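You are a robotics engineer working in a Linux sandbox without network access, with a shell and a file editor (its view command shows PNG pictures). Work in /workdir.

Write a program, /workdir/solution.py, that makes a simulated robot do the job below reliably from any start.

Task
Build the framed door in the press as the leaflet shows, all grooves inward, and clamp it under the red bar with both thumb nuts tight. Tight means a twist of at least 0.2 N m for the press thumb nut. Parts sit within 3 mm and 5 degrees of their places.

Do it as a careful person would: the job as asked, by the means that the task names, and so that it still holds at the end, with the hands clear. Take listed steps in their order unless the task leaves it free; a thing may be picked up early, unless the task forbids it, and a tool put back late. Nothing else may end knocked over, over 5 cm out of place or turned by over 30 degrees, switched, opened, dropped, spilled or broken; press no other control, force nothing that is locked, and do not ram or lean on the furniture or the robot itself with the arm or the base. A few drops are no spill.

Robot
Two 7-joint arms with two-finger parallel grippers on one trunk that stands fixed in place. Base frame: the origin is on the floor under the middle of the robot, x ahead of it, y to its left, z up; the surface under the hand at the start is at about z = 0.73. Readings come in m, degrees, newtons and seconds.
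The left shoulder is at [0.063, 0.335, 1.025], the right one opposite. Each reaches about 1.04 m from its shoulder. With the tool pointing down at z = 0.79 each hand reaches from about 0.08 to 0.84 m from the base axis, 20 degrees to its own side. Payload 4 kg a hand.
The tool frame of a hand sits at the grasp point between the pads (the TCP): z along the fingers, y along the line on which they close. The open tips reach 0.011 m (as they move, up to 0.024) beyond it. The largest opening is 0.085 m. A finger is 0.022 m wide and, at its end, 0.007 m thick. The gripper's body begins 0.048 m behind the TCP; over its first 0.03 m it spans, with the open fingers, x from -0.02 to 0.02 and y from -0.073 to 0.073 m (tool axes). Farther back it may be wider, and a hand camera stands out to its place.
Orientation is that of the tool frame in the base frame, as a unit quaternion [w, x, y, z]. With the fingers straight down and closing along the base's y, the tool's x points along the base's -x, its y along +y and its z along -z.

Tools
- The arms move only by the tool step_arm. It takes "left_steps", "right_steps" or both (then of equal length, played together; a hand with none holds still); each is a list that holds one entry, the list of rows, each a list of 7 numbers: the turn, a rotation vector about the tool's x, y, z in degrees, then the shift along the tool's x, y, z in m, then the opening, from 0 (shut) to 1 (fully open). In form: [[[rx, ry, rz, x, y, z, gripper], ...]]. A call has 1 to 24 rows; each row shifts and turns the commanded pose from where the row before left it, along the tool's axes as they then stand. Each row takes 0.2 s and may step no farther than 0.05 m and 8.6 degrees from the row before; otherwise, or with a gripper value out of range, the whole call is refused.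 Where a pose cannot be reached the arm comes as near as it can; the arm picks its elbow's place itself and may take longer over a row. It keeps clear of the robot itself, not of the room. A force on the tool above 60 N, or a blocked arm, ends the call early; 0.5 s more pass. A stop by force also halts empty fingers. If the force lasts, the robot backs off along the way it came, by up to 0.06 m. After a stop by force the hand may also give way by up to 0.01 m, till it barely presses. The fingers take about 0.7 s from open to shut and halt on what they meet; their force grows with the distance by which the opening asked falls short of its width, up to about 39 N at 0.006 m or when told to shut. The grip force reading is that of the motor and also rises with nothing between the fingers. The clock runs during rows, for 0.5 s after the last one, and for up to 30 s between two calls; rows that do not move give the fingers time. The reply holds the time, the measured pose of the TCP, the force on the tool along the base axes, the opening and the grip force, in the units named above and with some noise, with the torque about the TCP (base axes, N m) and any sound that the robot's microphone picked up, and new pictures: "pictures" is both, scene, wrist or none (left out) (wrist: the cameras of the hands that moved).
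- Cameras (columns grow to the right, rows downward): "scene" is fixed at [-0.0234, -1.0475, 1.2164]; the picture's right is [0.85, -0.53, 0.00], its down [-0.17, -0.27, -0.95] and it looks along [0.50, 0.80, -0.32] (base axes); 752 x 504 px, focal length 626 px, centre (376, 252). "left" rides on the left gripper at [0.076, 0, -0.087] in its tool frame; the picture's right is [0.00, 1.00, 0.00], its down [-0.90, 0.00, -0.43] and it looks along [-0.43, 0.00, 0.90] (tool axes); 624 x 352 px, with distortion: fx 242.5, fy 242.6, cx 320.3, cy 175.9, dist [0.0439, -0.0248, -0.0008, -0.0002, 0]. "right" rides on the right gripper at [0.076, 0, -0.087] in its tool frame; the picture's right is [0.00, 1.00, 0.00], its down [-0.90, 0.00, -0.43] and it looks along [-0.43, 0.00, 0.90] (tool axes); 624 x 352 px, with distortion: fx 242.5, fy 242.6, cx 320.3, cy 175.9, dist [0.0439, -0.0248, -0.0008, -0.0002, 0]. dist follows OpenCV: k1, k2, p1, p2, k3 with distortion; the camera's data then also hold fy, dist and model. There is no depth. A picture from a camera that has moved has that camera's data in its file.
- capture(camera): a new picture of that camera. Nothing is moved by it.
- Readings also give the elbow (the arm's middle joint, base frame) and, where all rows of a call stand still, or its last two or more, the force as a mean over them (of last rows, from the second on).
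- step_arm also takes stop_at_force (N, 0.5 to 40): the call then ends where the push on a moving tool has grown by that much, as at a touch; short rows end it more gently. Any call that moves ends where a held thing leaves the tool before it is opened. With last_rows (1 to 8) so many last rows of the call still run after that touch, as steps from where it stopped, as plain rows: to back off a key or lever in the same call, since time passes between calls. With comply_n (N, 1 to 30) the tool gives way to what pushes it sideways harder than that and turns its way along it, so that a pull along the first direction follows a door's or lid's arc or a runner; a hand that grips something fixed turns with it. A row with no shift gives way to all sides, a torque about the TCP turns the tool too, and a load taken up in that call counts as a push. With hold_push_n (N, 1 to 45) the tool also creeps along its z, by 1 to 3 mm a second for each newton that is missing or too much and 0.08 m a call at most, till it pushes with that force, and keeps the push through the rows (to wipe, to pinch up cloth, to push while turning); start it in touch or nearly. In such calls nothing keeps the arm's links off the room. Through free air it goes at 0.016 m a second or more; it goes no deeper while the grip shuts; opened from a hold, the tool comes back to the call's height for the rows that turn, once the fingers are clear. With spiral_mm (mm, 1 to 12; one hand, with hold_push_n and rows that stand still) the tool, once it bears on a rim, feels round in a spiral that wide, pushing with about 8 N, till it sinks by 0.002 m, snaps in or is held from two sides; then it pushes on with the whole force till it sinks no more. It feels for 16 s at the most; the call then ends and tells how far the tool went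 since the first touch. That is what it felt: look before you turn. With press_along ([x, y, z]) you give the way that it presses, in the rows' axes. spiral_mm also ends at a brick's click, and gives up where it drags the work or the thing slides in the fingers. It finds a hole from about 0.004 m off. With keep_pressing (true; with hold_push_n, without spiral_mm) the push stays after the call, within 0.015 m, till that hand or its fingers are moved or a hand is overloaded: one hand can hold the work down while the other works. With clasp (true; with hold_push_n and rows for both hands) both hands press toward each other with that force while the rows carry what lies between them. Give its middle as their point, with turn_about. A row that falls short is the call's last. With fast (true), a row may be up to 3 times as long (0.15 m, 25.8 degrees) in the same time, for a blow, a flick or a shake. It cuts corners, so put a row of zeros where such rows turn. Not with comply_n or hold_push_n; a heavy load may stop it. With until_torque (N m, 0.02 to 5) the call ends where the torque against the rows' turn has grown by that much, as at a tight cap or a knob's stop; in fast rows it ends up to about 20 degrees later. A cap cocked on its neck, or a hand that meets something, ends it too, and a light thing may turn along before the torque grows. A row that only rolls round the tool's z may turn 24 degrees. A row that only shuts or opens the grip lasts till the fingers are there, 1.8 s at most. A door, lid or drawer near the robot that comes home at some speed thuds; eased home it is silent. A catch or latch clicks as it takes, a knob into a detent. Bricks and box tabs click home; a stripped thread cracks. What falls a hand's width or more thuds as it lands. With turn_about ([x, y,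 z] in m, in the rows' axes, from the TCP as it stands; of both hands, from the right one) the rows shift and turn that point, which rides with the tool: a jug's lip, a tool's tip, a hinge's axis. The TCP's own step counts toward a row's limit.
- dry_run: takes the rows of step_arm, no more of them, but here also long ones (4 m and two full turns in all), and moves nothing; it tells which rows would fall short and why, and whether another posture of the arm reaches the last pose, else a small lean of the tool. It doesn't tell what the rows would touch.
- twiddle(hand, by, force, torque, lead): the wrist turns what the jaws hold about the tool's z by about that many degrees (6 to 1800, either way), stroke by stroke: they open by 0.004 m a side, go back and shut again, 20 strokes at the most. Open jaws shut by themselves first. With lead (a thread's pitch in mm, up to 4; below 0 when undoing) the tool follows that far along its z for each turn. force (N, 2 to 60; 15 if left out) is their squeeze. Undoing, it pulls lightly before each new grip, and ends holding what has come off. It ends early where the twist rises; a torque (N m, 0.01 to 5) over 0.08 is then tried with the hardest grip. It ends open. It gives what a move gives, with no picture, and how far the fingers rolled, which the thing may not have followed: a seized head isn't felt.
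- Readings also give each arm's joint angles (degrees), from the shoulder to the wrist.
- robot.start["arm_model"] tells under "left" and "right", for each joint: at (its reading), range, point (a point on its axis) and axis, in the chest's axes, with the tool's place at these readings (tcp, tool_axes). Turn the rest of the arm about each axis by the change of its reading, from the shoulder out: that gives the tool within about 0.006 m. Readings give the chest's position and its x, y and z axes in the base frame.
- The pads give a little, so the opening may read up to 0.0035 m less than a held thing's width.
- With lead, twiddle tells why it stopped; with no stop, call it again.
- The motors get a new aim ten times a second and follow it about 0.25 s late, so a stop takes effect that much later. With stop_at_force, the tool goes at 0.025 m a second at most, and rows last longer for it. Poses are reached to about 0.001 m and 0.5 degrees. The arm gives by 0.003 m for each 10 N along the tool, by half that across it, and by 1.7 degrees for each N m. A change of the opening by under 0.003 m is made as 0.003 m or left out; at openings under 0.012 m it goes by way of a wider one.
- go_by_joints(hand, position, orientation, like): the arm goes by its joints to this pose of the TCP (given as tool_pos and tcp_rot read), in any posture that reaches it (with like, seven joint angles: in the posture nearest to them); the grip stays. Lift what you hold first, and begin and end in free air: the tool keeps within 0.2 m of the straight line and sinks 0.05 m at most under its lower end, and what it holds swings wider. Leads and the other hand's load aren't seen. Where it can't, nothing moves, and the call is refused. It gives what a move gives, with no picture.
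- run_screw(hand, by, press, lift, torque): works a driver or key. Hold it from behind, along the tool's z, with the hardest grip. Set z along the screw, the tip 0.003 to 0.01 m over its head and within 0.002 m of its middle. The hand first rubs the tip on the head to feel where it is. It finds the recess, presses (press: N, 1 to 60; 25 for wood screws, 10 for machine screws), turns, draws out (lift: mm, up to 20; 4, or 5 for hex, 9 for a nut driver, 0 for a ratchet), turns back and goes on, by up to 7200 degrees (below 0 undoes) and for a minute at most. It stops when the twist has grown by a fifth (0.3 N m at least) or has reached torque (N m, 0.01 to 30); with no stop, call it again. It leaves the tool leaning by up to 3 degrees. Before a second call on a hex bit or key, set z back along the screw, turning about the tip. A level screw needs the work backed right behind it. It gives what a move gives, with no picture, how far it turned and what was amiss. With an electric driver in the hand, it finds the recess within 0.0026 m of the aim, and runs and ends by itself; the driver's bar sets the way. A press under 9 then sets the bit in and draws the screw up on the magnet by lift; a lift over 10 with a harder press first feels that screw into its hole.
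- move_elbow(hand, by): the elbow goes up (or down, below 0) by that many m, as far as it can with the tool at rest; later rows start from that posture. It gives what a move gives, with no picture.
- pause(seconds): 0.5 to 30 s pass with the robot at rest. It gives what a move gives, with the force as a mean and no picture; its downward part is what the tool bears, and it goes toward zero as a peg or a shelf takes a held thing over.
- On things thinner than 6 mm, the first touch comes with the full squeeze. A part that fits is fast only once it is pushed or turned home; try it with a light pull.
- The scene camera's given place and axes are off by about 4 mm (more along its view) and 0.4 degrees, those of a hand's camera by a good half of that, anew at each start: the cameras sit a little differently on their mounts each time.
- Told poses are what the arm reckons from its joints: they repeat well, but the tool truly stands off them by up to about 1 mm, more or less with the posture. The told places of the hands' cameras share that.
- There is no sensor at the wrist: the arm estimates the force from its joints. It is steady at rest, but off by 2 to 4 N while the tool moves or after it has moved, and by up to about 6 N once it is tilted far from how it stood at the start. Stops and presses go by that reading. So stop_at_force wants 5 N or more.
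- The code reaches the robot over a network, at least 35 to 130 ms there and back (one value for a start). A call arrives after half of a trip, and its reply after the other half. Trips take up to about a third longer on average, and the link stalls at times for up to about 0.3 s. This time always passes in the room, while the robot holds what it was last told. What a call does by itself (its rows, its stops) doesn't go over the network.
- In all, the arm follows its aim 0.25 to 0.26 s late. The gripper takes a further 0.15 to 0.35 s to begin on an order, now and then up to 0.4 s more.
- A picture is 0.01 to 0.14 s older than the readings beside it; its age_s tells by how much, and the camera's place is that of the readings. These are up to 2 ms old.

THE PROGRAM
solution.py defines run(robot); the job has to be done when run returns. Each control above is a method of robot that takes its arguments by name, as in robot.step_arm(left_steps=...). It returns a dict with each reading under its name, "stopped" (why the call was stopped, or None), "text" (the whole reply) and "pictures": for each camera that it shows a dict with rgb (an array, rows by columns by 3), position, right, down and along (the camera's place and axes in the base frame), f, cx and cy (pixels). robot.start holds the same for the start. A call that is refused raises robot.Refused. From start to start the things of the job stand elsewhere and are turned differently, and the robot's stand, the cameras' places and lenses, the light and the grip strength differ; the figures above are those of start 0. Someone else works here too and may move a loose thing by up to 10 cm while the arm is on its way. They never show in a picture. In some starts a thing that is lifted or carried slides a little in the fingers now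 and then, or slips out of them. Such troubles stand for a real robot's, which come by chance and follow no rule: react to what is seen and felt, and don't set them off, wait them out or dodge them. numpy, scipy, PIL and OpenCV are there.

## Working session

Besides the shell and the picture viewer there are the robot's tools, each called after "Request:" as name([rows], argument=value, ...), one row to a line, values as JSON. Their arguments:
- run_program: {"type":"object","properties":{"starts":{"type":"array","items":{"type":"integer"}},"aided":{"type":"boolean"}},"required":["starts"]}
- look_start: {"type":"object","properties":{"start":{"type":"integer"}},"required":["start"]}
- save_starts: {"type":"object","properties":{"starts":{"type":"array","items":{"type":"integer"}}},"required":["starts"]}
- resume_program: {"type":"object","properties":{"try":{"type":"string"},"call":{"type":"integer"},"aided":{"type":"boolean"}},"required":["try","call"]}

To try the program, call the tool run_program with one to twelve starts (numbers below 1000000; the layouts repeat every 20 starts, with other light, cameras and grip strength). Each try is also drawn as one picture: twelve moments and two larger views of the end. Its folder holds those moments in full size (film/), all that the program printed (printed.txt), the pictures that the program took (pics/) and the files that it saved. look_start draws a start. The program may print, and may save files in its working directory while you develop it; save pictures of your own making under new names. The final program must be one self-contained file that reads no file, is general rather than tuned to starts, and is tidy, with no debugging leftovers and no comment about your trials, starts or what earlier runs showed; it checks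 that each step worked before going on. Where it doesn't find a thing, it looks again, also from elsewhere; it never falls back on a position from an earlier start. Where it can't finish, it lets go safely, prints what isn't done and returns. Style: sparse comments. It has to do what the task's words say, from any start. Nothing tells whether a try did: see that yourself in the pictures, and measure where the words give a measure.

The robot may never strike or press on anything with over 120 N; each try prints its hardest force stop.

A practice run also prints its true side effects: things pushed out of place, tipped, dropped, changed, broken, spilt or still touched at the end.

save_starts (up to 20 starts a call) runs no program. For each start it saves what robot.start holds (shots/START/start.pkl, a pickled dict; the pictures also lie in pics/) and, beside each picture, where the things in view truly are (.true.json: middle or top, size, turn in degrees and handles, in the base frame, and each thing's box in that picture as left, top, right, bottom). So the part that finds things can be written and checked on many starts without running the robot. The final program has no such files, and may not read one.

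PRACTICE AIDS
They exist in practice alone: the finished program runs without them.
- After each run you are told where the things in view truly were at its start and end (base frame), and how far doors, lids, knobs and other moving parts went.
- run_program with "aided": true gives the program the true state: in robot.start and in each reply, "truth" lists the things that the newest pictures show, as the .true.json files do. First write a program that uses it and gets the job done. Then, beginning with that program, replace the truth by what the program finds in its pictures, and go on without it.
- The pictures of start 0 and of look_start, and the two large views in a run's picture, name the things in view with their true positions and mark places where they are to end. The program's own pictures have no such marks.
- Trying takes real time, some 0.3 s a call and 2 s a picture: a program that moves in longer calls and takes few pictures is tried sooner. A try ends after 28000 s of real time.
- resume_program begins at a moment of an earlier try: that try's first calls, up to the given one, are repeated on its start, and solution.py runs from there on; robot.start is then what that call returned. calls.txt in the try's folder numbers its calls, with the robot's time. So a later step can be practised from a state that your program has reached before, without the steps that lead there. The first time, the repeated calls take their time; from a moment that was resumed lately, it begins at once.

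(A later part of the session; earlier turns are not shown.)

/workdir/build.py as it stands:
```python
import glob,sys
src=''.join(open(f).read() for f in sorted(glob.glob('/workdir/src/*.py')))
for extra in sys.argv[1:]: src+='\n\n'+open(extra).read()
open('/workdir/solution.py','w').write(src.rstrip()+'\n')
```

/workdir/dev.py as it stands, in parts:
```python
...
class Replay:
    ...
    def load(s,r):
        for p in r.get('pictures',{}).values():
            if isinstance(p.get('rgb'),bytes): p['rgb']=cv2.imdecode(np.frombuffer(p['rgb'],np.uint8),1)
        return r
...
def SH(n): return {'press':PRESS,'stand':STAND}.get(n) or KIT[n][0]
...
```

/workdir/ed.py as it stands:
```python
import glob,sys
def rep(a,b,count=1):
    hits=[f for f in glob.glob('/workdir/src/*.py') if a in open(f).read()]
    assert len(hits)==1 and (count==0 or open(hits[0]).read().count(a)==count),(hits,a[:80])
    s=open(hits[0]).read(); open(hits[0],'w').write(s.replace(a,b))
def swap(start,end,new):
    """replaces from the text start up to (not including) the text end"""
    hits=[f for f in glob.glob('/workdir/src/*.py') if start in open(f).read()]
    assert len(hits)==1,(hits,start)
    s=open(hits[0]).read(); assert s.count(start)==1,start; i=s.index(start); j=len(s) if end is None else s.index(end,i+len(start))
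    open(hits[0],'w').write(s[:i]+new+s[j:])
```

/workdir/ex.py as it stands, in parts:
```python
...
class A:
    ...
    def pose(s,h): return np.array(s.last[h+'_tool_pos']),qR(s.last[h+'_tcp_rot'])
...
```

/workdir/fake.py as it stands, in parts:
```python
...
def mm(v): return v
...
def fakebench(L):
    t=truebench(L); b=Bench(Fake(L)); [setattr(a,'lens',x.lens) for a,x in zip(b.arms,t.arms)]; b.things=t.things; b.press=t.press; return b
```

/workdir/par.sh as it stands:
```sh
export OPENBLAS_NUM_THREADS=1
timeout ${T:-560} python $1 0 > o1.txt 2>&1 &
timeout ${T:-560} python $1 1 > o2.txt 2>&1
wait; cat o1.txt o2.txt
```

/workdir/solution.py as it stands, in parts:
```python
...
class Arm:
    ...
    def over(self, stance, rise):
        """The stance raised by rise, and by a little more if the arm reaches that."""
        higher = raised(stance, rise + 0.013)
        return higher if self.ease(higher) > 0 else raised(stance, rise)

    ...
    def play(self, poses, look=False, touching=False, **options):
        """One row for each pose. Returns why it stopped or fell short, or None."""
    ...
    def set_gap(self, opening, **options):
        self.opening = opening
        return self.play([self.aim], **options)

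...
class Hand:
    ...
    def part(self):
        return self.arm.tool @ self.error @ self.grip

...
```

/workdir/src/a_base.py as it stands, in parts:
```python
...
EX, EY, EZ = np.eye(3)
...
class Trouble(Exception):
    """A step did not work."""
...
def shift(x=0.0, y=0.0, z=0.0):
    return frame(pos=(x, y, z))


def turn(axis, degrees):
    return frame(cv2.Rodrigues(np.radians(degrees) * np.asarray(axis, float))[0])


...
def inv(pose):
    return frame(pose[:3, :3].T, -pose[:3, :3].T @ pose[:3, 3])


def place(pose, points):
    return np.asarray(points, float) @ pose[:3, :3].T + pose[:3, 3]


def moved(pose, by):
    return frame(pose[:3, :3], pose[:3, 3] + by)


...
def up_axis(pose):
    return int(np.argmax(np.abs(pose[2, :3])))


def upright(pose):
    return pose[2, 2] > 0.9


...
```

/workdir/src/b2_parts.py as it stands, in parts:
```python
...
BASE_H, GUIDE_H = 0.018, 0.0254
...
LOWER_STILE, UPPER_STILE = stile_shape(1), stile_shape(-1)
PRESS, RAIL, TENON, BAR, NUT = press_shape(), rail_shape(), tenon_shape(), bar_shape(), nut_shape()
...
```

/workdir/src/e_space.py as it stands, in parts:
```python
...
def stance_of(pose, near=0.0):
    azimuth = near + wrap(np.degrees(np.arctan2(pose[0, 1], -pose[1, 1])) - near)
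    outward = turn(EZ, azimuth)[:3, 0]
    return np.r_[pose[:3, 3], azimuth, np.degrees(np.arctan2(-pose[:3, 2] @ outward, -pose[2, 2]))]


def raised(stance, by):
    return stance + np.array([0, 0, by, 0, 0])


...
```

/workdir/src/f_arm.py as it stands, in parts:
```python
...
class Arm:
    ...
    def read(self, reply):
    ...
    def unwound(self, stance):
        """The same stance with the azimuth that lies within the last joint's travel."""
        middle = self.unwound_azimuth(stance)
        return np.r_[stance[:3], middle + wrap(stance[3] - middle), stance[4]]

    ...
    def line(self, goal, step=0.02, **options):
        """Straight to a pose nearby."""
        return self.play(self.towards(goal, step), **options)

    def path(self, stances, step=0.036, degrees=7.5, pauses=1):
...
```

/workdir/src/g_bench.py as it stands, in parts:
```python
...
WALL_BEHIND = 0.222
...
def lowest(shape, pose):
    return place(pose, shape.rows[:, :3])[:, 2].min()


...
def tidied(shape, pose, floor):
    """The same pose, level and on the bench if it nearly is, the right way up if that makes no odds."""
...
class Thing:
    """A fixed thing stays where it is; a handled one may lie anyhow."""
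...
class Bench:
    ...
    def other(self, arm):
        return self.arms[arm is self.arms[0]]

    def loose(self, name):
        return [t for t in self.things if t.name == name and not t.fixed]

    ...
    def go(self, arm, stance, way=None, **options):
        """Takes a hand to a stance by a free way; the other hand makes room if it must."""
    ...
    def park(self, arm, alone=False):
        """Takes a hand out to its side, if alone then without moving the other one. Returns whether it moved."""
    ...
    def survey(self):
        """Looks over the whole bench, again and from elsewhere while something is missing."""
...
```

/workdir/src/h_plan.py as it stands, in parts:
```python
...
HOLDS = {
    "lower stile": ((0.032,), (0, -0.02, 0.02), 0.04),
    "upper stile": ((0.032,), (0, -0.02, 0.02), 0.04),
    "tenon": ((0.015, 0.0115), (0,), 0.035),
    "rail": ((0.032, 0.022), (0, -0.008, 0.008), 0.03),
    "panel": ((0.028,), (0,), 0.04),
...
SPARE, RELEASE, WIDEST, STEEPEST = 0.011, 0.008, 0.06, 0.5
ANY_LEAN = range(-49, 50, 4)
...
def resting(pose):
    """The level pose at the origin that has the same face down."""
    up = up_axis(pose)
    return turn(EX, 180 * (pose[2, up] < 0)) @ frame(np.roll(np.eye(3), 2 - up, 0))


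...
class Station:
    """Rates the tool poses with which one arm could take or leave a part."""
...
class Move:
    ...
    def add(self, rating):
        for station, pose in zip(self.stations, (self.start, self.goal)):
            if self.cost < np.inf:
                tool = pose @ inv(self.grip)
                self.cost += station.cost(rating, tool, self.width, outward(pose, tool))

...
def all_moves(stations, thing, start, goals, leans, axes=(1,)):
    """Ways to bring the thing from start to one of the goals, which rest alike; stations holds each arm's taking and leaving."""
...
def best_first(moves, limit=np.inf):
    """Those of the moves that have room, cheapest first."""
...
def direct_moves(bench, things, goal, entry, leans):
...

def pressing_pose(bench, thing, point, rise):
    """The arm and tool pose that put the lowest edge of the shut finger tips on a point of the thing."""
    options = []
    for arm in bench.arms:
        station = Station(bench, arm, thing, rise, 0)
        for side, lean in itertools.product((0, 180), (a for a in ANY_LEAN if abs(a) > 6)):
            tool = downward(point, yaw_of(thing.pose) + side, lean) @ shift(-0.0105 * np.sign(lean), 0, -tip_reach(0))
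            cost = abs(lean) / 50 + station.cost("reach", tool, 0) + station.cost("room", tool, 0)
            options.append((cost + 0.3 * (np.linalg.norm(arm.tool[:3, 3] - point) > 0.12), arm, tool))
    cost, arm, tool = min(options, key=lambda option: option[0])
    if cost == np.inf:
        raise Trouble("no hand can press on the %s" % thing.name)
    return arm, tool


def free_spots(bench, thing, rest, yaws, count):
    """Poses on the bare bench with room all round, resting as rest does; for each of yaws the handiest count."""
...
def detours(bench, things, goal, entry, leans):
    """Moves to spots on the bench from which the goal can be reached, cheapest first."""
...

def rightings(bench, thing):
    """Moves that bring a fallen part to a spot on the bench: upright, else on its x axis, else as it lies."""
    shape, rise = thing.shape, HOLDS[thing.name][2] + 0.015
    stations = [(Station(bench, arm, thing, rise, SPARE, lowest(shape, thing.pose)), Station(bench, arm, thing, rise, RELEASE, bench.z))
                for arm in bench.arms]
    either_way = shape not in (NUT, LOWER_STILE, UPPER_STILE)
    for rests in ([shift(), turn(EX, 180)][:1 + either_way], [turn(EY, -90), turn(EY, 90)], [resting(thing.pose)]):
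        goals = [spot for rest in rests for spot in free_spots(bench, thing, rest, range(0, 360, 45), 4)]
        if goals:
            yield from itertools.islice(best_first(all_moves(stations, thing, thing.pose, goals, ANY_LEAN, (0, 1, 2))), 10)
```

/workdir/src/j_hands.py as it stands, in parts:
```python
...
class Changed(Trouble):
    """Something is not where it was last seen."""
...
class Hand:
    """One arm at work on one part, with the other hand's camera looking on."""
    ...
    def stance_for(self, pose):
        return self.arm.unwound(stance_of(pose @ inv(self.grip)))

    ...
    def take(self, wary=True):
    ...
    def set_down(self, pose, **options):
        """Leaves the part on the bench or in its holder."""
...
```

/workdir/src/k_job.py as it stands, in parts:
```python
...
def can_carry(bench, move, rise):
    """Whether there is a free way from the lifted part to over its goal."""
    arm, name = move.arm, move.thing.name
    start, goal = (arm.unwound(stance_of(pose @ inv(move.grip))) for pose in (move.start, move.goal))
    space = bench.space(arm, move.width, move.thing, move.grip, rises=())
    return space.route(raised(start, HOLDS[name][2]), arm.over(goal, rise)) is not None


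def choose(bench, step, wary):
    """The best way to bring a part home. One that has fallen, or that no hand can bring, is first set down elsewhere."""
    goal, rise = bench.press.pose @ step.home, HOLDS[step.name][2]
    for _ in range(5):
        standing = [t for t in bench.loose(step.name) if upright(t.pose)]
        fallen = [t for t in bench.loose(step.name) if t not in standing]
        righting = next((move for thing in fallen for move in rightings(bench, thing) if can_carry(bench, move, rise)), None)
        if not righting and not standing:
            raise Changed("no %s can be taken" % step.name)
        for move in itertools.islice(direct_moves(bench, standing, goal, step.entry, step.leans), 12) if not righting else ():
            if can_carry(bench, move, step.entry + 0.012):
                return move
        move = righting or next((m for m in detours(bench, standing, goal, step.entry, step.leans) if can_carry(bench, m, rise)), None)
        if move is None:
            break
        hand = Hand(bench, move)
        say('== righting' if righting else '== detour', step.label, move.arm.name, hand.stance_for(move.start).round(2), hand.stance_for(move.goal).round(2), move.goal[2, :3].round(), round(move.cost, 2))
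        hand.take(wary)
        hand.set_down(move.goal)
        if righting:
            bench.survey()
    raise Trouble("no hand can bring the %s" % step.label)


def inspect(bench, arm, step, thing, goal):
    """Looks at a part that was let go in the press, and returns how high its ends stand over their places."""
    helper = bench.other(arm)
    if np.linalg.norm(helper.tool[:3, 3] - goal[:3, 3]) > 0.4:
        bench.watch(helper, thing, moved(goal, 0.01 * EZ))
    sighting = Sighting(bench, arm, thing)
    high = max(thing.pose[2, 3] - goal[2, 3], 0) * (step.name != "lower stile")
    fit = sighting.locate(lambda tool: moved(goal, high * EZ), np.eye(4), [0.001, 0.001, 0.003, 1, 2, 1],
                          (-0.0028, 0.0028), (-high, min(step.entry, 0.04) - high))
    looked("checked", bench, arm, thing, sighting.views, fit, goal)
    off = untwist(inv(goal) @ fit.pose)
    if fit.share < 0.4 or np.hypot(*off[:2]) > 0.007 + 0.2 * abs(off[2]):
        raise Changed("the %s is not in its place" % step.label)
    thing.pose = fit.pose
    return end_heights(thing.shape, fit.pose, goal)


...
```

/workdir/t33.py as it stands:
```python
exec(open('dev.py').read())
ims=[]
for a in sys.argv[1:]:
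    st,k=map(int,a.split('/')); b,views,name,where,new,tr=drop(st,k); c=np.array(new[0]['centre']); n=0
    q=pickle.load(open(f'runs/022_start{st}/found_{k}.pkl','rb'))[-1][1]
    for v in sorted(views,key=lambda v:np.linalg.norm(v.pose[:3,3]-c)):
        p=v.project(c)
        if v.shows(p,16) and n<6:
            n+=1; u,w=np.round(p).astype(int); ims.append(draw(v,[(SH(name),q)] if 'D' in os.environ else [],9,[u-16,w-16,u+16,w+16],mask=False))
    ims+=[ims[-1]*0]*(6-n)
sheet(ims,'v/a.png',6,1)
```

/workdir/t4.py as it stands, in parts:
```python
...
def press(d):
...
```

```bash
cd /workdir && rm -rf src_bak4 && cp -r src src_bak4 && cat > e2.py <<'E'
from ed import *
swap('def rightings(bench, thing):',None,'''def rightings(bench, thing, start, kinds=3):
    """Moves that set a fallen part upright on the bench, else to where the next ones can: on its x axis, or as it lies."""
    shape, rise = thing.shape, HOLDS[thing.name][2] + 0.015
    stations = [(Station(bench, arm, thing, rise, SPARE, lowest(shape, start)), Station(bench, arm, thing, rise, RELEASE, bench.z))
                for arm in bench.arms]
    either_way = shape not in (NUT, LOWER_STILE, UPPER_STILE)
    for kind, rests in enumerate(([shift(), turn(EX, 180)][:1 + either_way], [turn(EY, -90), turn(EY, 90)], [resting(start)])[:kinds]):
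        goals, tried = [spot for rest in rests for spot in free_spots(bench, thing, rest, range(0, 360, 45), 4)], set()
        for move in best_first(all_moves(stations, thing, start, goals, ANY_LEAN, (0, 1, 2)) if goals else []):
            if move.goal.tobytes() not in tried and len(tried) < 20:
                tried.add(move.goal.tobytes())
                if kind == 0 or any(m.cost < 2.5 for m in itertools.islice(rightings(bench, thing, move.goal, kind), 1)):
                    yield move
''')
rep('''def pressing_pose(bench, thing, point, rise):''','''def pressing_pose(bench, thing, point, rise, sides=(0, 180)):''')
rep('''for side, lean in itertools.product((0, 180), (a for a in ANY_LEAN if abs(a) > 6)):''','''for side, lean in itertools.product(sides, (a for a in ANY_LEAN if abs(a) > 6)):''')
swap('def choose(bench, step, wary):','def inspect(','''def drag(bench, thing):
    """Draws a part that no hand can take away from its neighbours, under the shut finger tips."""
    others = cKDTree(np.vstack([place(t.pose, t.skin) for t in bench.things if t is not thing]))
    points, up = place(thing.pose, thing.skin), up_axis(thing.pose)

    def room(points):
        return min(others.query(points)[0].min(), WALL_BEHIND - np.abs(points[:, 0] - bench.press.pose[0, 3]).max(), 0.03)

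    way = max((0.04 * turn(EZ, angle)[:3, 0] for angle in range(0, 360, 15)),
              key=lambda way: sum(room(points + s * way) for s in (0.15, 0.4, 0.7, 1)))
    point = thing.pose[:3, 3] + EZ * thing.shape.hi[up] / abs(thing.pose[2, up])
    arm, tool = pressing_pose(bench, thing, point, 0.04, range(0, 360, 30))
    say('== drag', thing.name, arm.name, way.round(3), stance_of(tool).round(2))
    bench.park(bench.other(arm))
    arm.opening = 0.0
    bench.go(arm, raised(arm.unwound(stance_of(tool)), 0.04))
    arm.line(moved(tool, -0.006 * EZ), 0.004, stop_at_force=6, touching=True)
    say('   ', arm.force.round(), arm.stopped, mm(arm.tool[:3, 3] - tool[:3, 3]))
    arm.line(moved(arm.aim, way - 0.002 * EZ), 0.004, stop_at_force=20, touching=True)
    say('   ', arm.force.round(), arm.stopped, mm(arm.tool[:3, 3] - tool[:3, 3]))
    thing.pose = moved(thing.pose, (arm.tool - tool)[:3, 3] * (1, 1, 0))
    arm.line(moved(arm.aim, 0.04 * EZ), 0.008)


def choose(bench, step, wary):
    """The best way to bring a part home. One that has fallen, or that no hand can bring, is first set down elsewhere."""
    def first(moves, rise=HOLDS[step.name][2]):
        return next((move for move in moves if can_carry(bench, move, rise)), None)

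    goal = bench.press.pose @ step.home
    for _ in range(7):
        things = bench.loose(step.name)
        if not things:
            raise Changed("no %s is to be seen" % step.name)
        standing = [t for t in things if upright(t.pose)]
        move = first(move for thing in things if thing not in standing for move in rightings(bench, thing, thing.pose))
        if standing and not move:
            move = first(itertools.islice(direct_moves(bench, standing, goal, step.entry, step.leans), 12), step.entry + 0.012)
            if move:
                return move
            move = first(detours(bench, standing, goal, step.entry, step.leans))
        if move:
            hand = Hand(bench, move)
            say('== aside', step.label, move.arm.name, hand.stance_for(move.start).round(2), hand.stance_for(move.goal).round(2), move.goal[2, :3].round(), round(move.cost, 2))
            hand.take(wary)
            hand.set_down(move.goal)
        elif any(t.handled for t in things):
            drag(bench, next(t for t in things if t.handled))
        else:
            break
        if not move or not upright(move.start):
            bench.survey()
    raise Trouble("no hand can bring the %s" % step.label)


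''')
E
python e2.py && cat > t34.py <<'E'
exec(open('fake.py').read())
def say(*a):
    if 'drag' in a[0]: out.append('DRAG %s %s'%(a[2][0],a[3][:2]))
for st in ([46,49,53],[54,43,40])[int(sys.argv[1])]:
  for k in range(9):
    f=f'runs/022_start{st}/found_{k}.pkl'
    if not os.path.exists(f) or ('S' in os.environ and f'{st}/{k}' not in os.environ['S']): continue
    b=fakebench(st); b.things=[Thing(n,SH(n),p) for n,p in pickle.load(open(f,'rb'))]; b.press=b.things[0]; b.z=b.press.pose[2,3]-BASE_H
    for a in b.arms: b.park(a)
    th=b.things[-1]; t0=time.time(); out=[f'{st}/{k} {th.name} {(th.pose[:3,3]-b.press.pose[:3,3]).round(2)[:2]} {th.pose[2,:3].round(1)}']
    if upright(th.pose): continue
    for _ in range(5):
        if upright(th.pose): out.append('OK'); break
        m=next((m for m in rightings(b,th,th.pose) if can_carry(b,m,HOLDS[th.name][2])),None)
        if not m:
            try: drag(b,th); [b.park(a) for a in b.arms]; continue
            except Trouble as e: out.append(str(e)); break
        h=Hand(b,m); s0,s1=h.stance_for(m.start),h.stance_for(m.goal)
        out.append(f'| {m.arm.name[0]} w{m.width*1e3:.0f} {s0[4]:.0f}>{s1[4]:.0f} r{np.degrees(np.arcsin((m.start@inv(m.grip))[2,1])):.0f} c{m.cost:.1f} {"xyz"[up_axis(m.goal)]}'); th.pose=tidied(th.shape,m.goal,b.z)
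    print(*out,round(time.time()-t0),flush=True)
E
bash par.sh t34.py
```

```text
46/0 tenon [-0.07  0.12] [-0.  1.  0.] DRAG l [-0.01   0.039] DRAG l [0.   0.04] | r w38 -41>49 r-0 c2.6 x | r w8 -45>45 r0 c1.6 z OK 24
46/3 bar [ 0.02 -0.02] [-0. -1.  0.] | r w22 -45>45 r0 c1.9 x | l w30 41>-49 r0 c1.5 z OK 5
46/4 tenon [-0.12  0.09] [ 0. -1. -0.] | l w22 35>-55 r-0 c3.7 z OK 2
46/5 tenon [-0.13  0.11] [-0.3  1.   0.1] | r w38 -34>41 r8 c3.0 x | l w8 39>-51 r-0 c1.6 z OK 8
46/6 rail [-0.13  0.24] [1. 0. 0.] DRAG l [-0.   -0.04] | l w18 43>-47 r-0 c2.1 z OK 13
46/7 nut [ 0.05 -0.27] [ 0. -0. -1.] | r w26 11>11 r0 c1.4 z | r w26 43>-47 r-0 c2.0 x | l w26 45>-45 r0 c1.8 z OK 24
46/8 rail [-0.09  0.22] [ 0.5 -0.9  0.1] | r w45 -45>53 r29 c3.6 z OK 3
49/0 tenon [-0.08 -0.17] [-0. -1.  0.] DRAG r [ 0.01  -0.039] | r w38 3>3 r-0 c1.9 y | l w22 43>-47 r0 c1.9 z OK 15
49/1 bar [-0.11  0.  ] [0.1 1.  0. ] | r w22 30>-55 r1 c1.5 x | r w30 45>-45 r0 c1.2 z OK 11
49/3 lower stile [-0.08  0.06] [ 0.2 -1.   0. ] DRAG l [0.039 0.01 ] DRAG r [0.   0.04] | r w45 51>-51 r1 c1.9 x | l w18 45>-45 r-0 c1.0 z OK 10
49/4 nut [-0.15 -0.34] [-0.  0. -1.] | r w26 43>-47 r-0 c2.0 x | r w26 -47>43 r0 c1.6 z OK 5
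49/5 rail [-0.12  0.15] [-1.  0. -0.] | r w18 43>-47 r-0 c0.9 z OK 3
49/6 rail [-0.22  0.18] [-0. -1. -0.] | r w45 39>-51 r-0 c1.8 z OK 2
49/7 tenon [-0.06  0.13] [ 0.1 -1.   0.1] no hand can press on the tenon 7
49/8 nut [-0.14  0.19] [ 0.  0. -1.] | l w26 -49>41 r-0 c3.3 x | l w26 -47>43 r0 c1.6 z OK 10
53/0 tenon [-0.1   0.44] [ 0.  1. -0.] | l w38 15>15 r0 c1.6 y | r w22 43>-47 r0 c1.7 z OK 10
53/1 bar [-0.12 -0.03] [ 0. -1.  0.] | r w22 -45>45 r-0 c2.0 x | r w30 -51>39 r-0 c1.3 z OK 9
53/3 lower stile [-0.11  0.02] [ 0.  1. -0.] | r w45 -45>45 r-0 c1.8 x | l w18 45>-45 r-0 c1.0 z OK 4
53/4 rail [-0.17  0.1 ] [-0. -1.  0.] | r w45 15>15 r0 c2.1 y | l w45 43>-47 r-0 c1.7 z OK 12
53/5 tenon [-0.16  0.22] [-1. -0. -0.] | r w8 43>-47 r0 c1.5 z OK 2
53/6 rail [-0.07  0.41] [-0.1 -1.   0.3] | l w45 32>-43 r-9 c2.3 z OK 2
53/7 nut [-0.05 -0.25] [ 0.8 -0.   0.6] no hand can press on the nut 1
54/1 tenon [-0.07  0.28] [ 0.8 -0.   0.6] | r w8 -17>39 r2 c1.1 z OK 2
54/2 lower stile [-0.18  0.17] [-0.1  1.  -0. ] | l w45 32>-55 r2 c2.2 x | r w18 45>-45 r-0 c1.0 z OK 3
54/3 tenon [-0.21  0.3 ] [-0.  1. -0.] | r w22 -41>49 r0 c1.9 z OK 2
54/4 nut [ 0.08 -0.  ] [ 1. -0. -0.] | r w18 3>3 r-0 c1.1 x | r w26 41>-49 r0 c2.1 z OK 6
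54/5 nut [-0.06 -0.27] [ 1. -0. -0.] | r w26 3>3 r-0 c0.8 x | r w26 -47>43 r-0 c1.6 z OK 5
54/7 rail [-0.08  0.15] [-0.   1.   0.2] | l w45 -10>3 r2 c1.2 y | r w45 35>-55 r0 c2.1 z OK 14
43/1 rail [0.16 0.06] [-0.  1.  0.] | l w45 -45>45 r-0 c1.8 z OK 3
43/4 tenon [-0.07  0.33] [-0. -1.  0.] | l w38 43>-47 r0 c2.2 x | l w8 43>-47 r-0 c1.5 z OK 6
43/6 lower stile [0.02 0.03] [0. 1. 0.] | r w45 3>3 r0 c1.5 y | l w45 -45>45 r0 c1.8 x | l w18 45>-45 r0 c1.4 z OK 11
43/7 rail [-0.03  0.19] [-0.8 -0.1  0.5] | l w18 35>3 r-7 c0.7 x | r w18 -45>45 r-0 c1.0 z OK 10
43/8 tenon [-0.01  0.26] [-0.   0.9  0.4] DRAG l [ 0.035 -0.02 ] DRAG l [0.   0.04] | r w22 17>-47 r1 c1.3 z OK 13
40/0 tenon [-0.08  0.2 ] [0. 1. 0.] DRAG l [-0.035  0.02 ] | r w22 3>3 r0 c1.4 y | r w22 -45>45 r0 c1.8 z OK 22
40/1 lower stile [-0.11  0.08] [ 0.2 -1.  -0.1] | l w45 -27>53 r-5 c2.4 x | r w18 45>-45 r0 c1.0 z OK 3
```

```bash
cd /workdir && cat > t35.py <<'E'
exec(open('fake.py').read())
for st,k in ((53,7),(49,7)):
    f=f'runs/022_start{st}/found_{k}.pkl'
    b=fakebench(st); b.things=[Thing(n,SH(n),p) for n,p in pickle.load(open(f,'rb'))]; b.press=b.things[0]; b.z=b.press.pose[2,3]-BASE_H
    th=b.things[-1]; print(th.pose, b.press.pose[:3,3], lowest(th.shape,th.pose))
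    for t in b.things[:-1]:
        d=cKDTree(place(t.pose,t.skin)).query(place(th.pose,th.skin))[0].min()
        if d<.05: print(t.name,t.pose[:3,3],t.pose[2,:3],d)
E
python t35.py; python t33.py 53/7 49/7
```

```text
[[ 0.6245 -0.1872 -0.7583  0.5337]
 [ 0.119   0.9823 -0.1445 -0.3331]
 [ 0.7719 -0.      0.6357  0.7425]
 [ 0.      0.      0.      1.    ]] [ 0.5831 -0.0796  0.7483] 0.7310001475260335
press [ 0.5831 -0.0796  0.7483] [-0.  0.  1.] 0.03824955594277177
panel [ 0.5515 -0.4513  0.7922] [ 0.0015 -0.0056  1.    ] 0.0021152260368852596
stand [ 0.5517 -0.4497  0.7423] [0. 0. 1.] 0.026958741667712564
[[ 0.9871  0.0441 -0.1538  0.5682]
 [ 0.1468  0.1327  0.9802 -0.0023]
 [ 0.0636 -0.9902  0.1245  0.7332]
 [ 0.      0.      0.      1.    ]] [ 0.633  -0.1297  0.7466] 0.7265777985544036
press [ 0.633  -0.1297  0.7466] [0. 0. 1.] 0.0017676770153783688
lower stile [ 0.5509 -0.0725  0.7707] [ 0.2076 -0.9777  0.0305] 0.03982637285762865
rail [0.5172 0.0223 0.7518] [-0.9999 -0.0109  0.0016] 0.0038282810561004487
```

View /workdir/v/a.png

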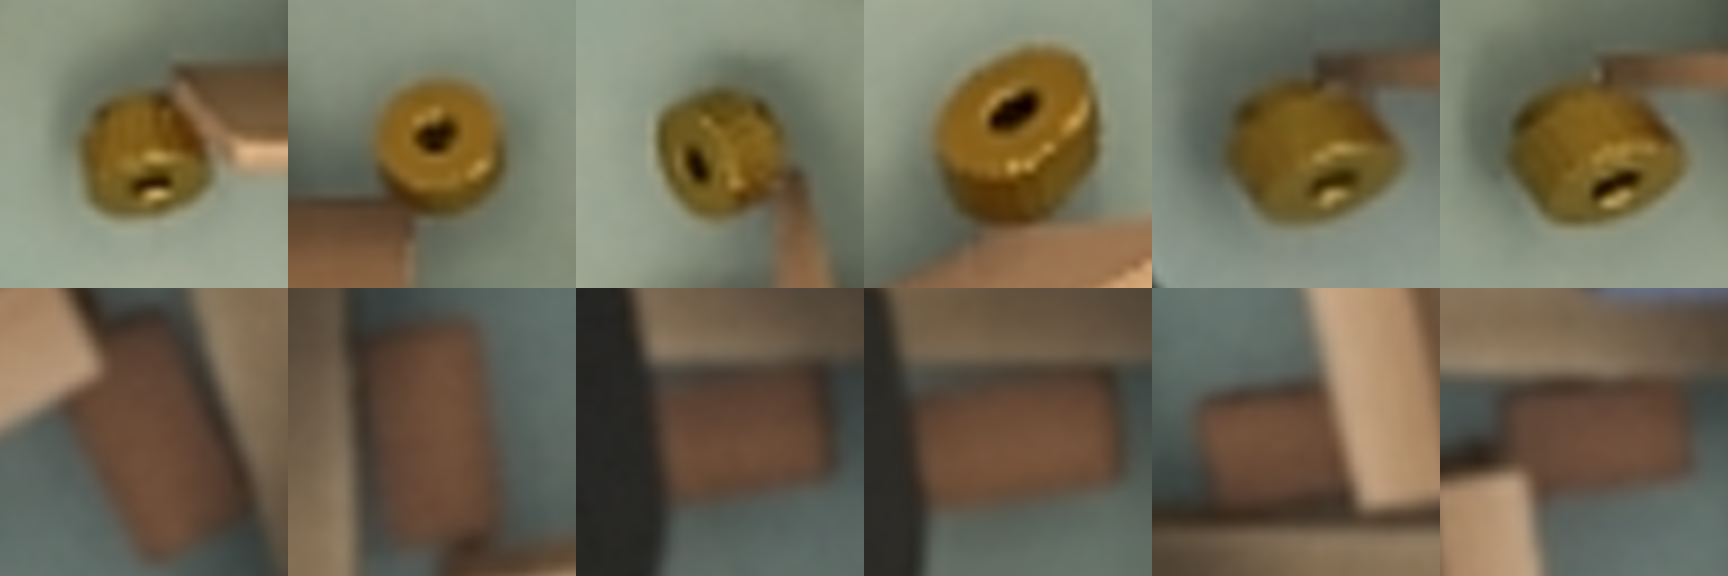

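```bash
cd /workdir
cat > x5.py <<'E'
CUR=[0]; PLAN=[]; RNG=[None]
_cp=checkpoint
def checkpoint(tag,bench):
    if RNG[0] is None:
        RNG[0]=np.random.default_rng(int(abs(bench.robot.start['left_tool_pos'][0])*1e4)+7)
        PLAN.extend(RNG[0].choice([0,1,2,3,4,6,7,8,9,10,11],4,replace=False).tolist()); say('PLAN',sorted(PLAN))
    CUR[0]=tag; _cp(tag,bench)
_bring=Hand.bring
def bring(s,entry):
    if CUR[0] in PLAN:
        PLAN.remove(CUR[0]); arm=s.arm
        poses=arm.path(s.bench.way(arm,arm.over(s.stance_for(s.goal),entry+.012)) or [arm.stance])
        n=max(1,int(len(poses)*RNG[0].uniform(.02,.9))); arm.play(poses[:n]); say('LETGO',s.thing.name,(s.part()[:3,3]-s.bench.press.pose[:3,3]).round(3))
        arm.load=None; arm.set_gap(s.width+.02); arm.load=s; arm.set_gap(0.0)
    _bring(s,entry)
Hand.bring=bring
E
python build.py xlog.py x5.py && python -c "import ast;ast.parse(open('solution.py').read())"
```

```text
(no output)
```

Request:
run_program(starts=[60,61,62,63,64,65], aided=true)

```text
start 60: the program ran to its end; ended at 6607 s after 2361 calls; force stops 0; side effects: frame bar was dropped, not set down; frame nut0 was dropped, not set down; frame stile1 was dropped, not set down; picture: runs/023_start60/film.png
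truly, at the start (base frame, m): door stile middle [0.296, 0.004, 0.752], turned -94.0 degrees; door stile middle [0.291, -0.407, 0.752], turned -96.0 degrees; door rail middle [0.529, 0.063, 0.78], turned 79.0 degrees; door rail middle [0.365, 0.054, 0.78], turned -78.0 degrees; loose tenon middle [0.414, 0.233, 0.755], turned -90.0 degrees; loose tenon middle [0.414, 0.181, 0.755], turned -90.0 degrees; loose tenon middle [0.414, 0.129, 0.755], turned -90.0 degrees; loose tenon middle [0.414, 0.077, 0.755], turned -90.0 degrees; centre panel middle [0.592, -0.491, 0.793], turned -92.0 degrees; clamp bar middle [0.392, -0.189, 0.741], turned -91.0 degrees; press thumb nut middle [0.321, -0.192, 0.739], turned -16.0 degrees; press thumb nut middle [0.444, -0.556, 0.739], turned -113.0 degrees; leaflet middle [0.626, 0.215, 0.875], turned -90.0 degrees; rail holder middle [0.438, 0.155, 0.739], turned -90.0 degrees
truly, at the end (base frame, m): door stile middle [0.483, -0.18, 0.77], turned -90.0 degrees; door stile middle [0.483, -0.18, 0.915], turned 90.0 degrees; door rail middle [0.483, -0.308, 0.843], turned 90.0 degrees; door rail middle [0.483, -0.052, 0.843], turned -90.0 degrees; centre panel middle [0.483, -0.181, 0.842], turned 90.0 degrees; clamp bar middle [0.484, -0.179, 0.949], turned 90.0 degrees; press thumb nut middle [0.483, -0.358, 0.969], turned -144.0 degrees; press thumb nut middle [0.483, -0.002, 0.969], turned -105.0 degrees; soft-close damper middle [0.28, 0.65, 0.74], turned -90.0 degrees
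the lower stile slipped out of the fingers
no hand can bring the left rail
the rail has moved
the tenon has moved
the tenon slipped out of the fingers
the upper stile slipped out of the fingers
no hand can bring the upper stile
no hand can bring the upper stile
the bar slipped out of the fingers
the nut slipped out of the fingers
The door is built and clamped.

start 61: the program ran to its end; ended at 3732 s after 1570 calls; force stops 0; side effects: frame nut0 on the floor; picture: runs/023_start61/film.png
truly, at the start (base frame, m): door stile middle [0.373, -0.035, 0.752], turned -92.0 degrees; door stile middle [0.385, -0.389, 0.752], turned -86.0 degrees; door rail middle [0.418, 0.167, 0.78], turned 4.0 degrees; door rail middle [0.418, 0.231, 0.78], turned 34.0 degrees; loose tenon middle [0.495, 0.258, 0.755], turned -96.0 degrees; loose tenon middle [0.49, 0.206, 0.755], turned -96.0 degrees; loose tenon middle [0.485, 0.154, 0.755], turned -96.0 degrees; loose tenon middle [0.48, 0.102, 0.755], turned -96.0 degrees; centre panel middle [0.612, -0.482, 0.793], turned -107.0 degrees; clamp bar middle [0.448, -0.247, 0.741], turned -89.0 degrees; press thumb nut middle [0.442, -0.49, 0.739], turned -100.0 degrees; press thumb nut middle [0.494, -0.62, 0.739], turned 148.0 degrees
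truly, at the end (base frame, m): door stile middle [0.533, -0.179, 0.77], turned -90.0 degrees; door stile middle [0.533, -0.18, 0.916], turned -90.0 degrees; door rail middle [0.533, -0.307, 0.843], turned 90.0 degrees; door rail middle [0.533, -0.052, 0.843], turned -91.0 degrees; centre panel middle [0.533, -0.18, 0.842], turned 90.0 degrees; clamp bar middle [0.533, -0.18, 0.949], turned 90.0 degrees; press thumb nut middle [0.288, -0.674, 0.009], turned -155.0 degrees; press thumb nut middle [0.533, -0.358, 0.969], turned 161.0 degrees
the rail slipped out of the fingers
the tenon slipped out of the fingers
the tenon has moved
the upper stile slipped out of the fingers
the nut slipped out of the fingers
the nut slipped out of the fingers
the right nut does not go in
no nut is to be seen
no nut is to be seen
no nut is to be seen
no nut is to be seen
no nut is to be seen
no nut is to be seen
Giving up: it was tried 6 times.
Not done: left nut, last tightening.

start 62: the program ran to its end; ended at 264 s after 142 calls; force stops 0; side effects: none; picture: runs/023_start62/film.png
truly, at the start (base frame, m): door stile middle [0.3, 0.142, 0.752], turned -89.0 degrees; door stile middle [0.28, -0.196, 0.752], turned -90.0 degrees; door rail middle [0.348, 0.284, 0.78], turned -56.0 degrees; door rail middle [0.513, 0.34, 0.78], turned 92.0 degrees; loose tenon middle [0.414, 0.383, 0.755], turned -90.0 degrees; loose tenon middle [0.414, 0.331, 0.755], turned -90.0 degrees; loose tenon middle [0.414, 0.279, 0.755], turned -90.0 degrees; loose tenon middle [0.414, 0.227, 0.755], turned -90.0 degrees; centre panel middle [0.583, -0.35, 0.793], turned -87.0 degrees; clamp bar middle [0.361, -0.067, 0.741], turned -92.0 degrees; press thumb nut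 middle [0.294, -0.441, 0.739], turned -26.0 degrees; press thumb nut middle [0.45, -0.281, 0.739], turned -92.0 degrees; leaflet middle [0.621, 0.365, 0.875], turned -90.0 degrees; rail holder middle [0.438, 0.305, 0.739], turned -90.0 degrees
truly, at the end (base frame, m): door stile middle [0.483, -0.029, 0.77], turned -90.0 degrees; door stile middle [0.28, -0.196, 0.752], turned -90.0 degrees; door rail middle [0.348, 0.284, 0.78], turned -56.0 degrees; door rail middle [0.513, 0.34, 0.78], turned 92.0 degrees; loose tenon middle [0.414, 0.383, 0.755], turned -90.0 degrees; loose tenon middle [0.414, 0.331, 0.755], turned -90.0 degrees; loose tenon middle [0.414, 0.279, 0.755], turned -90.0 degrees; loose tenon middle [0.312, 0.181, 0.749], turned -180.0 degrees; centre panel middle [0.583, -0.35, 0.793], turned -87.0 degrees; clamp bar middle [0.361, -0.067, 0.741], turned -92.0 degrees; press thumb nut middle [0.294, -0.441, 0.739], turned -26.0 degrees; press thumb nut middle [0.45, -0.281, 0.739], turned -92.0 degrees; leaflet middle [0.621, 0.365, 0.875], turned -90.0 degrees; panel holder middle [0.583, -0.35, 0.742], turned -87.0 degrees
the tenon slipped out of the fingers
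the right hand was stopped: row 7 (row 7: joint 6, 7 at its end (1 is at the shoulder); short by 0.004 m and 2.0 degrees)
no free way for the right hand
no free way for the right hand
no free way for the right hand
no free way for the right hand
Giving up: it was tried 6 times.
The hands are not clear: no free way for the right hand.
Not done: lower right tenon, lower left tenon, right rail, left rail, panel, upper right tenon, upper left tenon, upper stile, red bar, right nut, left nut, last tightening.

start 63: the program ran to its end; ended at 4093 s after 1494 calls; force stops 0; side effects: none; picture: runs/023_start63/film.png
truly, at the start (base frame, m): door stile middle [0.33, 0.309, 0.752], turned 88.0 degrees; door stile middle [0.273, -0.231, 0.752], turned -90.0 degrees; door rail middle [0.625, 0.026, 0.78], turned 134.0 degrees; door rail middle [0.466, 0.482, 0.78], turned 61.0 degrees; loose tenon middle [0.402, 0.376, 0.755], turned -96.0 degrees; loose tenon middle [0.397, 0.325, 0.755], turned -96.0 degrees; loose tenon middle [0.392, 0.273, 0.755], turned -96.0 degrees; loose tenon middle [0.386, 0.221, 0.755], turned -96.0 degrees; centre panel middle [0.576, -0.312, 0.793], turned -99.0 degrees; clamp bar middle [0.377, -0.073, 0.741], turned -93.0 degrees; press thumb nut middle [0.468, -0.341, 0.739], turned 79.0 degrees; press thumb nut middle [0.486, -0.28, 0.739], turned -67.0 degrees; leaflet middle [0.617, 0.344, 0.875], turned -90.0 degrees; rail holder middle [0.418, 0.296, 0.739], turned -96.0 degrees
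truly, at the end (base frame, m): door stile middle [0.389, -0.022, 0.739], turned -87.0 degrees; door stile middle [0.273, -0.231, 0.752], turned -90.0 degrees; door rail middle [0.625, 0.026, 0.78], turned 134.0 degrees; door rail middle [0.466, 0.482, 0.78], turned 61.0 degrees; loose tenon middle [0.402, 0.376, 0.755], turned -96.0 degrees; loose tenon middle [0.397, 0.325, 0.755], turned -96.0 degrees; loose tenon middle [0.392, 0.273, 0.755], turned -96.0 degrees; loose tenon middle [0.386, 0.221, 0.755], turned -96.0 degrees; centre panel middle [0.576, -0.312, 0.793], turned -99.0 degrees; clamp bar middle [0.343, -0.073, 0.741], turned -88.0 degrees; press thumb nut middle [0.468, -0.341, 0.739], turned 79.0 degrees; press thumb nut middle [0.486, -0.28, 0.739], turned -67.0 degrees; leaflet middle [0.617, 0.344, 0.875], turned -90.0 degrees
the lower stile slipped out of the fingers
no hand can bring the lower stile
no hand can bring the lower stile
no hand can bring the lower stile
no hand can bring the lower stile
no hand can bring the lower stile
Giving up: it was tried 6 times.
Not done: lower stile, lower right tenon, lower left tenon, right rail, left rail, panel, upper right tenon, upper left tenon, upper stile, red bar, right nut, left nut, last tightening.

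start 64: the program ran to its end; ended at 2063 s after 966 calls; force stops 0; side effects: frame bar on the floor; picture: runs/023_start64/film.png
truly, at the start (base frame, m): door stile middle [0.434, 0.214, 0.752], turned -90.0 degrees; door stile middle [0.45, -0.271, 0.752], turned -97.0 degrees; door rail middle [0.497, 0.271, 0.78], turned 35.0 degrees; door rail middle [0.513, 0.412, 0.78], turned 30.0 degrees; loose tenon middle [0.564, 0.333, 0.755], turned -90.0 degrees; loose tenon middle [0.564, 0.281, 0.755], turned -90.0 degrees; loose tenon middle [0.564, 0.229, 0.755], turned -90.0 degrees; loose tenon middle [0.564, 0.177, 0.755], turned -90.0 degrees; centre panel middle [0.743, -0.292, 0.793], turned -128.0 degrees; clamp bar middle [0.531, -0.084, 0.741], turned -86.0 degrees; press thumb nut middle [0.731, -0.15, 0.739], turned -94.0 degrees; press thumb nut middle [0.502, -0.523, 0.739], turned 109.0 degrees
truly, at the end (base frame, m): door stile middle [0.633, -0.08, 0.77], turned -90.0 degrees; door stile middle [0.633, -0.08, 0.915], turned -90.0 degrees; door rail middle [0.633, 0.048, 0.843], turned -90.0 degrees; door rail middle [0.633, -0.208, 0.843], turned 90.0 degrees; centre panel middle [0.633, -0.079, 0.842], turned -90.0 degrees; press thumb nut middle [0.731, -0.15, 0.739], turned -94.0 degrees; press thumb nut middle [0.502, -0.523, 0.739], turned 109.0 degrees; clamp peg middle [0.341, 0.737, 0.76], turned -90.0 degrees
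the tenon slipped out of the fingers
the rail slipped out of the fingers
the bar slipped out of the fingers
no bar is to be seen
no bar is to be seen
no bar is to be seen
no bar is to be seen
no bar is to be seen
Giving up: it was tried 6 times.
Not done: red bar, right nut, left nut, last tightening.

start 65: the program ran to its end; ended at 3099 s after 1202 calls; force stops 0; side effects: frame nut0 on the floor; picture: runs/023_start65/film.png
truly, at the start (base frame, m): door stile middle [0.313, 0.034, 0.752], turned -86.0 degrees; door stile middle [0.302, -0.301, 0.752], turned -88.0 degrees; door rail middle [0.476, 0.064, 0.78], turned 27.0 degrees; door rail middle [0.394, 0.056, 0.78], turned 73.0 degrees; loose tenon middle [0.43, 0.276, 0.755], turned -84.0 degrees; loose tenon middle [0.435, 0.225, 0.755], turned -84.0 degrees; loose tenon middle [0.44, 0.173, 0.755], turned -84.0 degrees; loose tenon middle [0.445, 0.121, 0.755], turned -84.0 degrees; centre panel middle [0.406, -0.566, 0.793], turned -63.0 degrees; clamp bar middle [0.39, -0.192, 0.741], turned -89.0 degrees; press thumb nut middle [0.601, -0.181, 0.739], turned -11.0 degrees; press thumb nut middle [0.619, -0.425, 0.739], turned 30.0 degrees; leaflet middle [0.619, 0.177, 0.875], turned -90.0 degrees; rail holder middle [0.462, 0.201, 0.739], turned -84.0 degrees
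truly, at the end (base frame, m): door stile middle [0.483, -0.18, 0.77], turned -90.0 degrees; door stile middle [0.483, -0.181, 0.916], turned -90.0 degrees; door rail middle [0.483, -0.053, 0.843], turned -90.0 degrees; door rail middle [0.483, -0.308, 0.843], turned 90.0 degrees; centre panel middle [0.483, -0.18, 0.842], turned 90.0 degrees; clamp bar middle [0.483, -0.181, 0.949], turned 90.0 degrees; press thumb nut middle [0.483, -0.358, 0.969], turned -102.0 degrees; panel holder middle [0.406, -0.567, 0.742], turned -63.0 degrees
the lower stile slipped out of the fingers
the tenon slipped out of the fingers
the nut slipped out of the fingers
no nut is to be seen
no nut is to be seen
no nut is to be seen
no hand can press on the nut
no nut is to be seen
no nut is to be seen
Giving up: it was tried 6 times.
Not done: left nut, last tightening.
```

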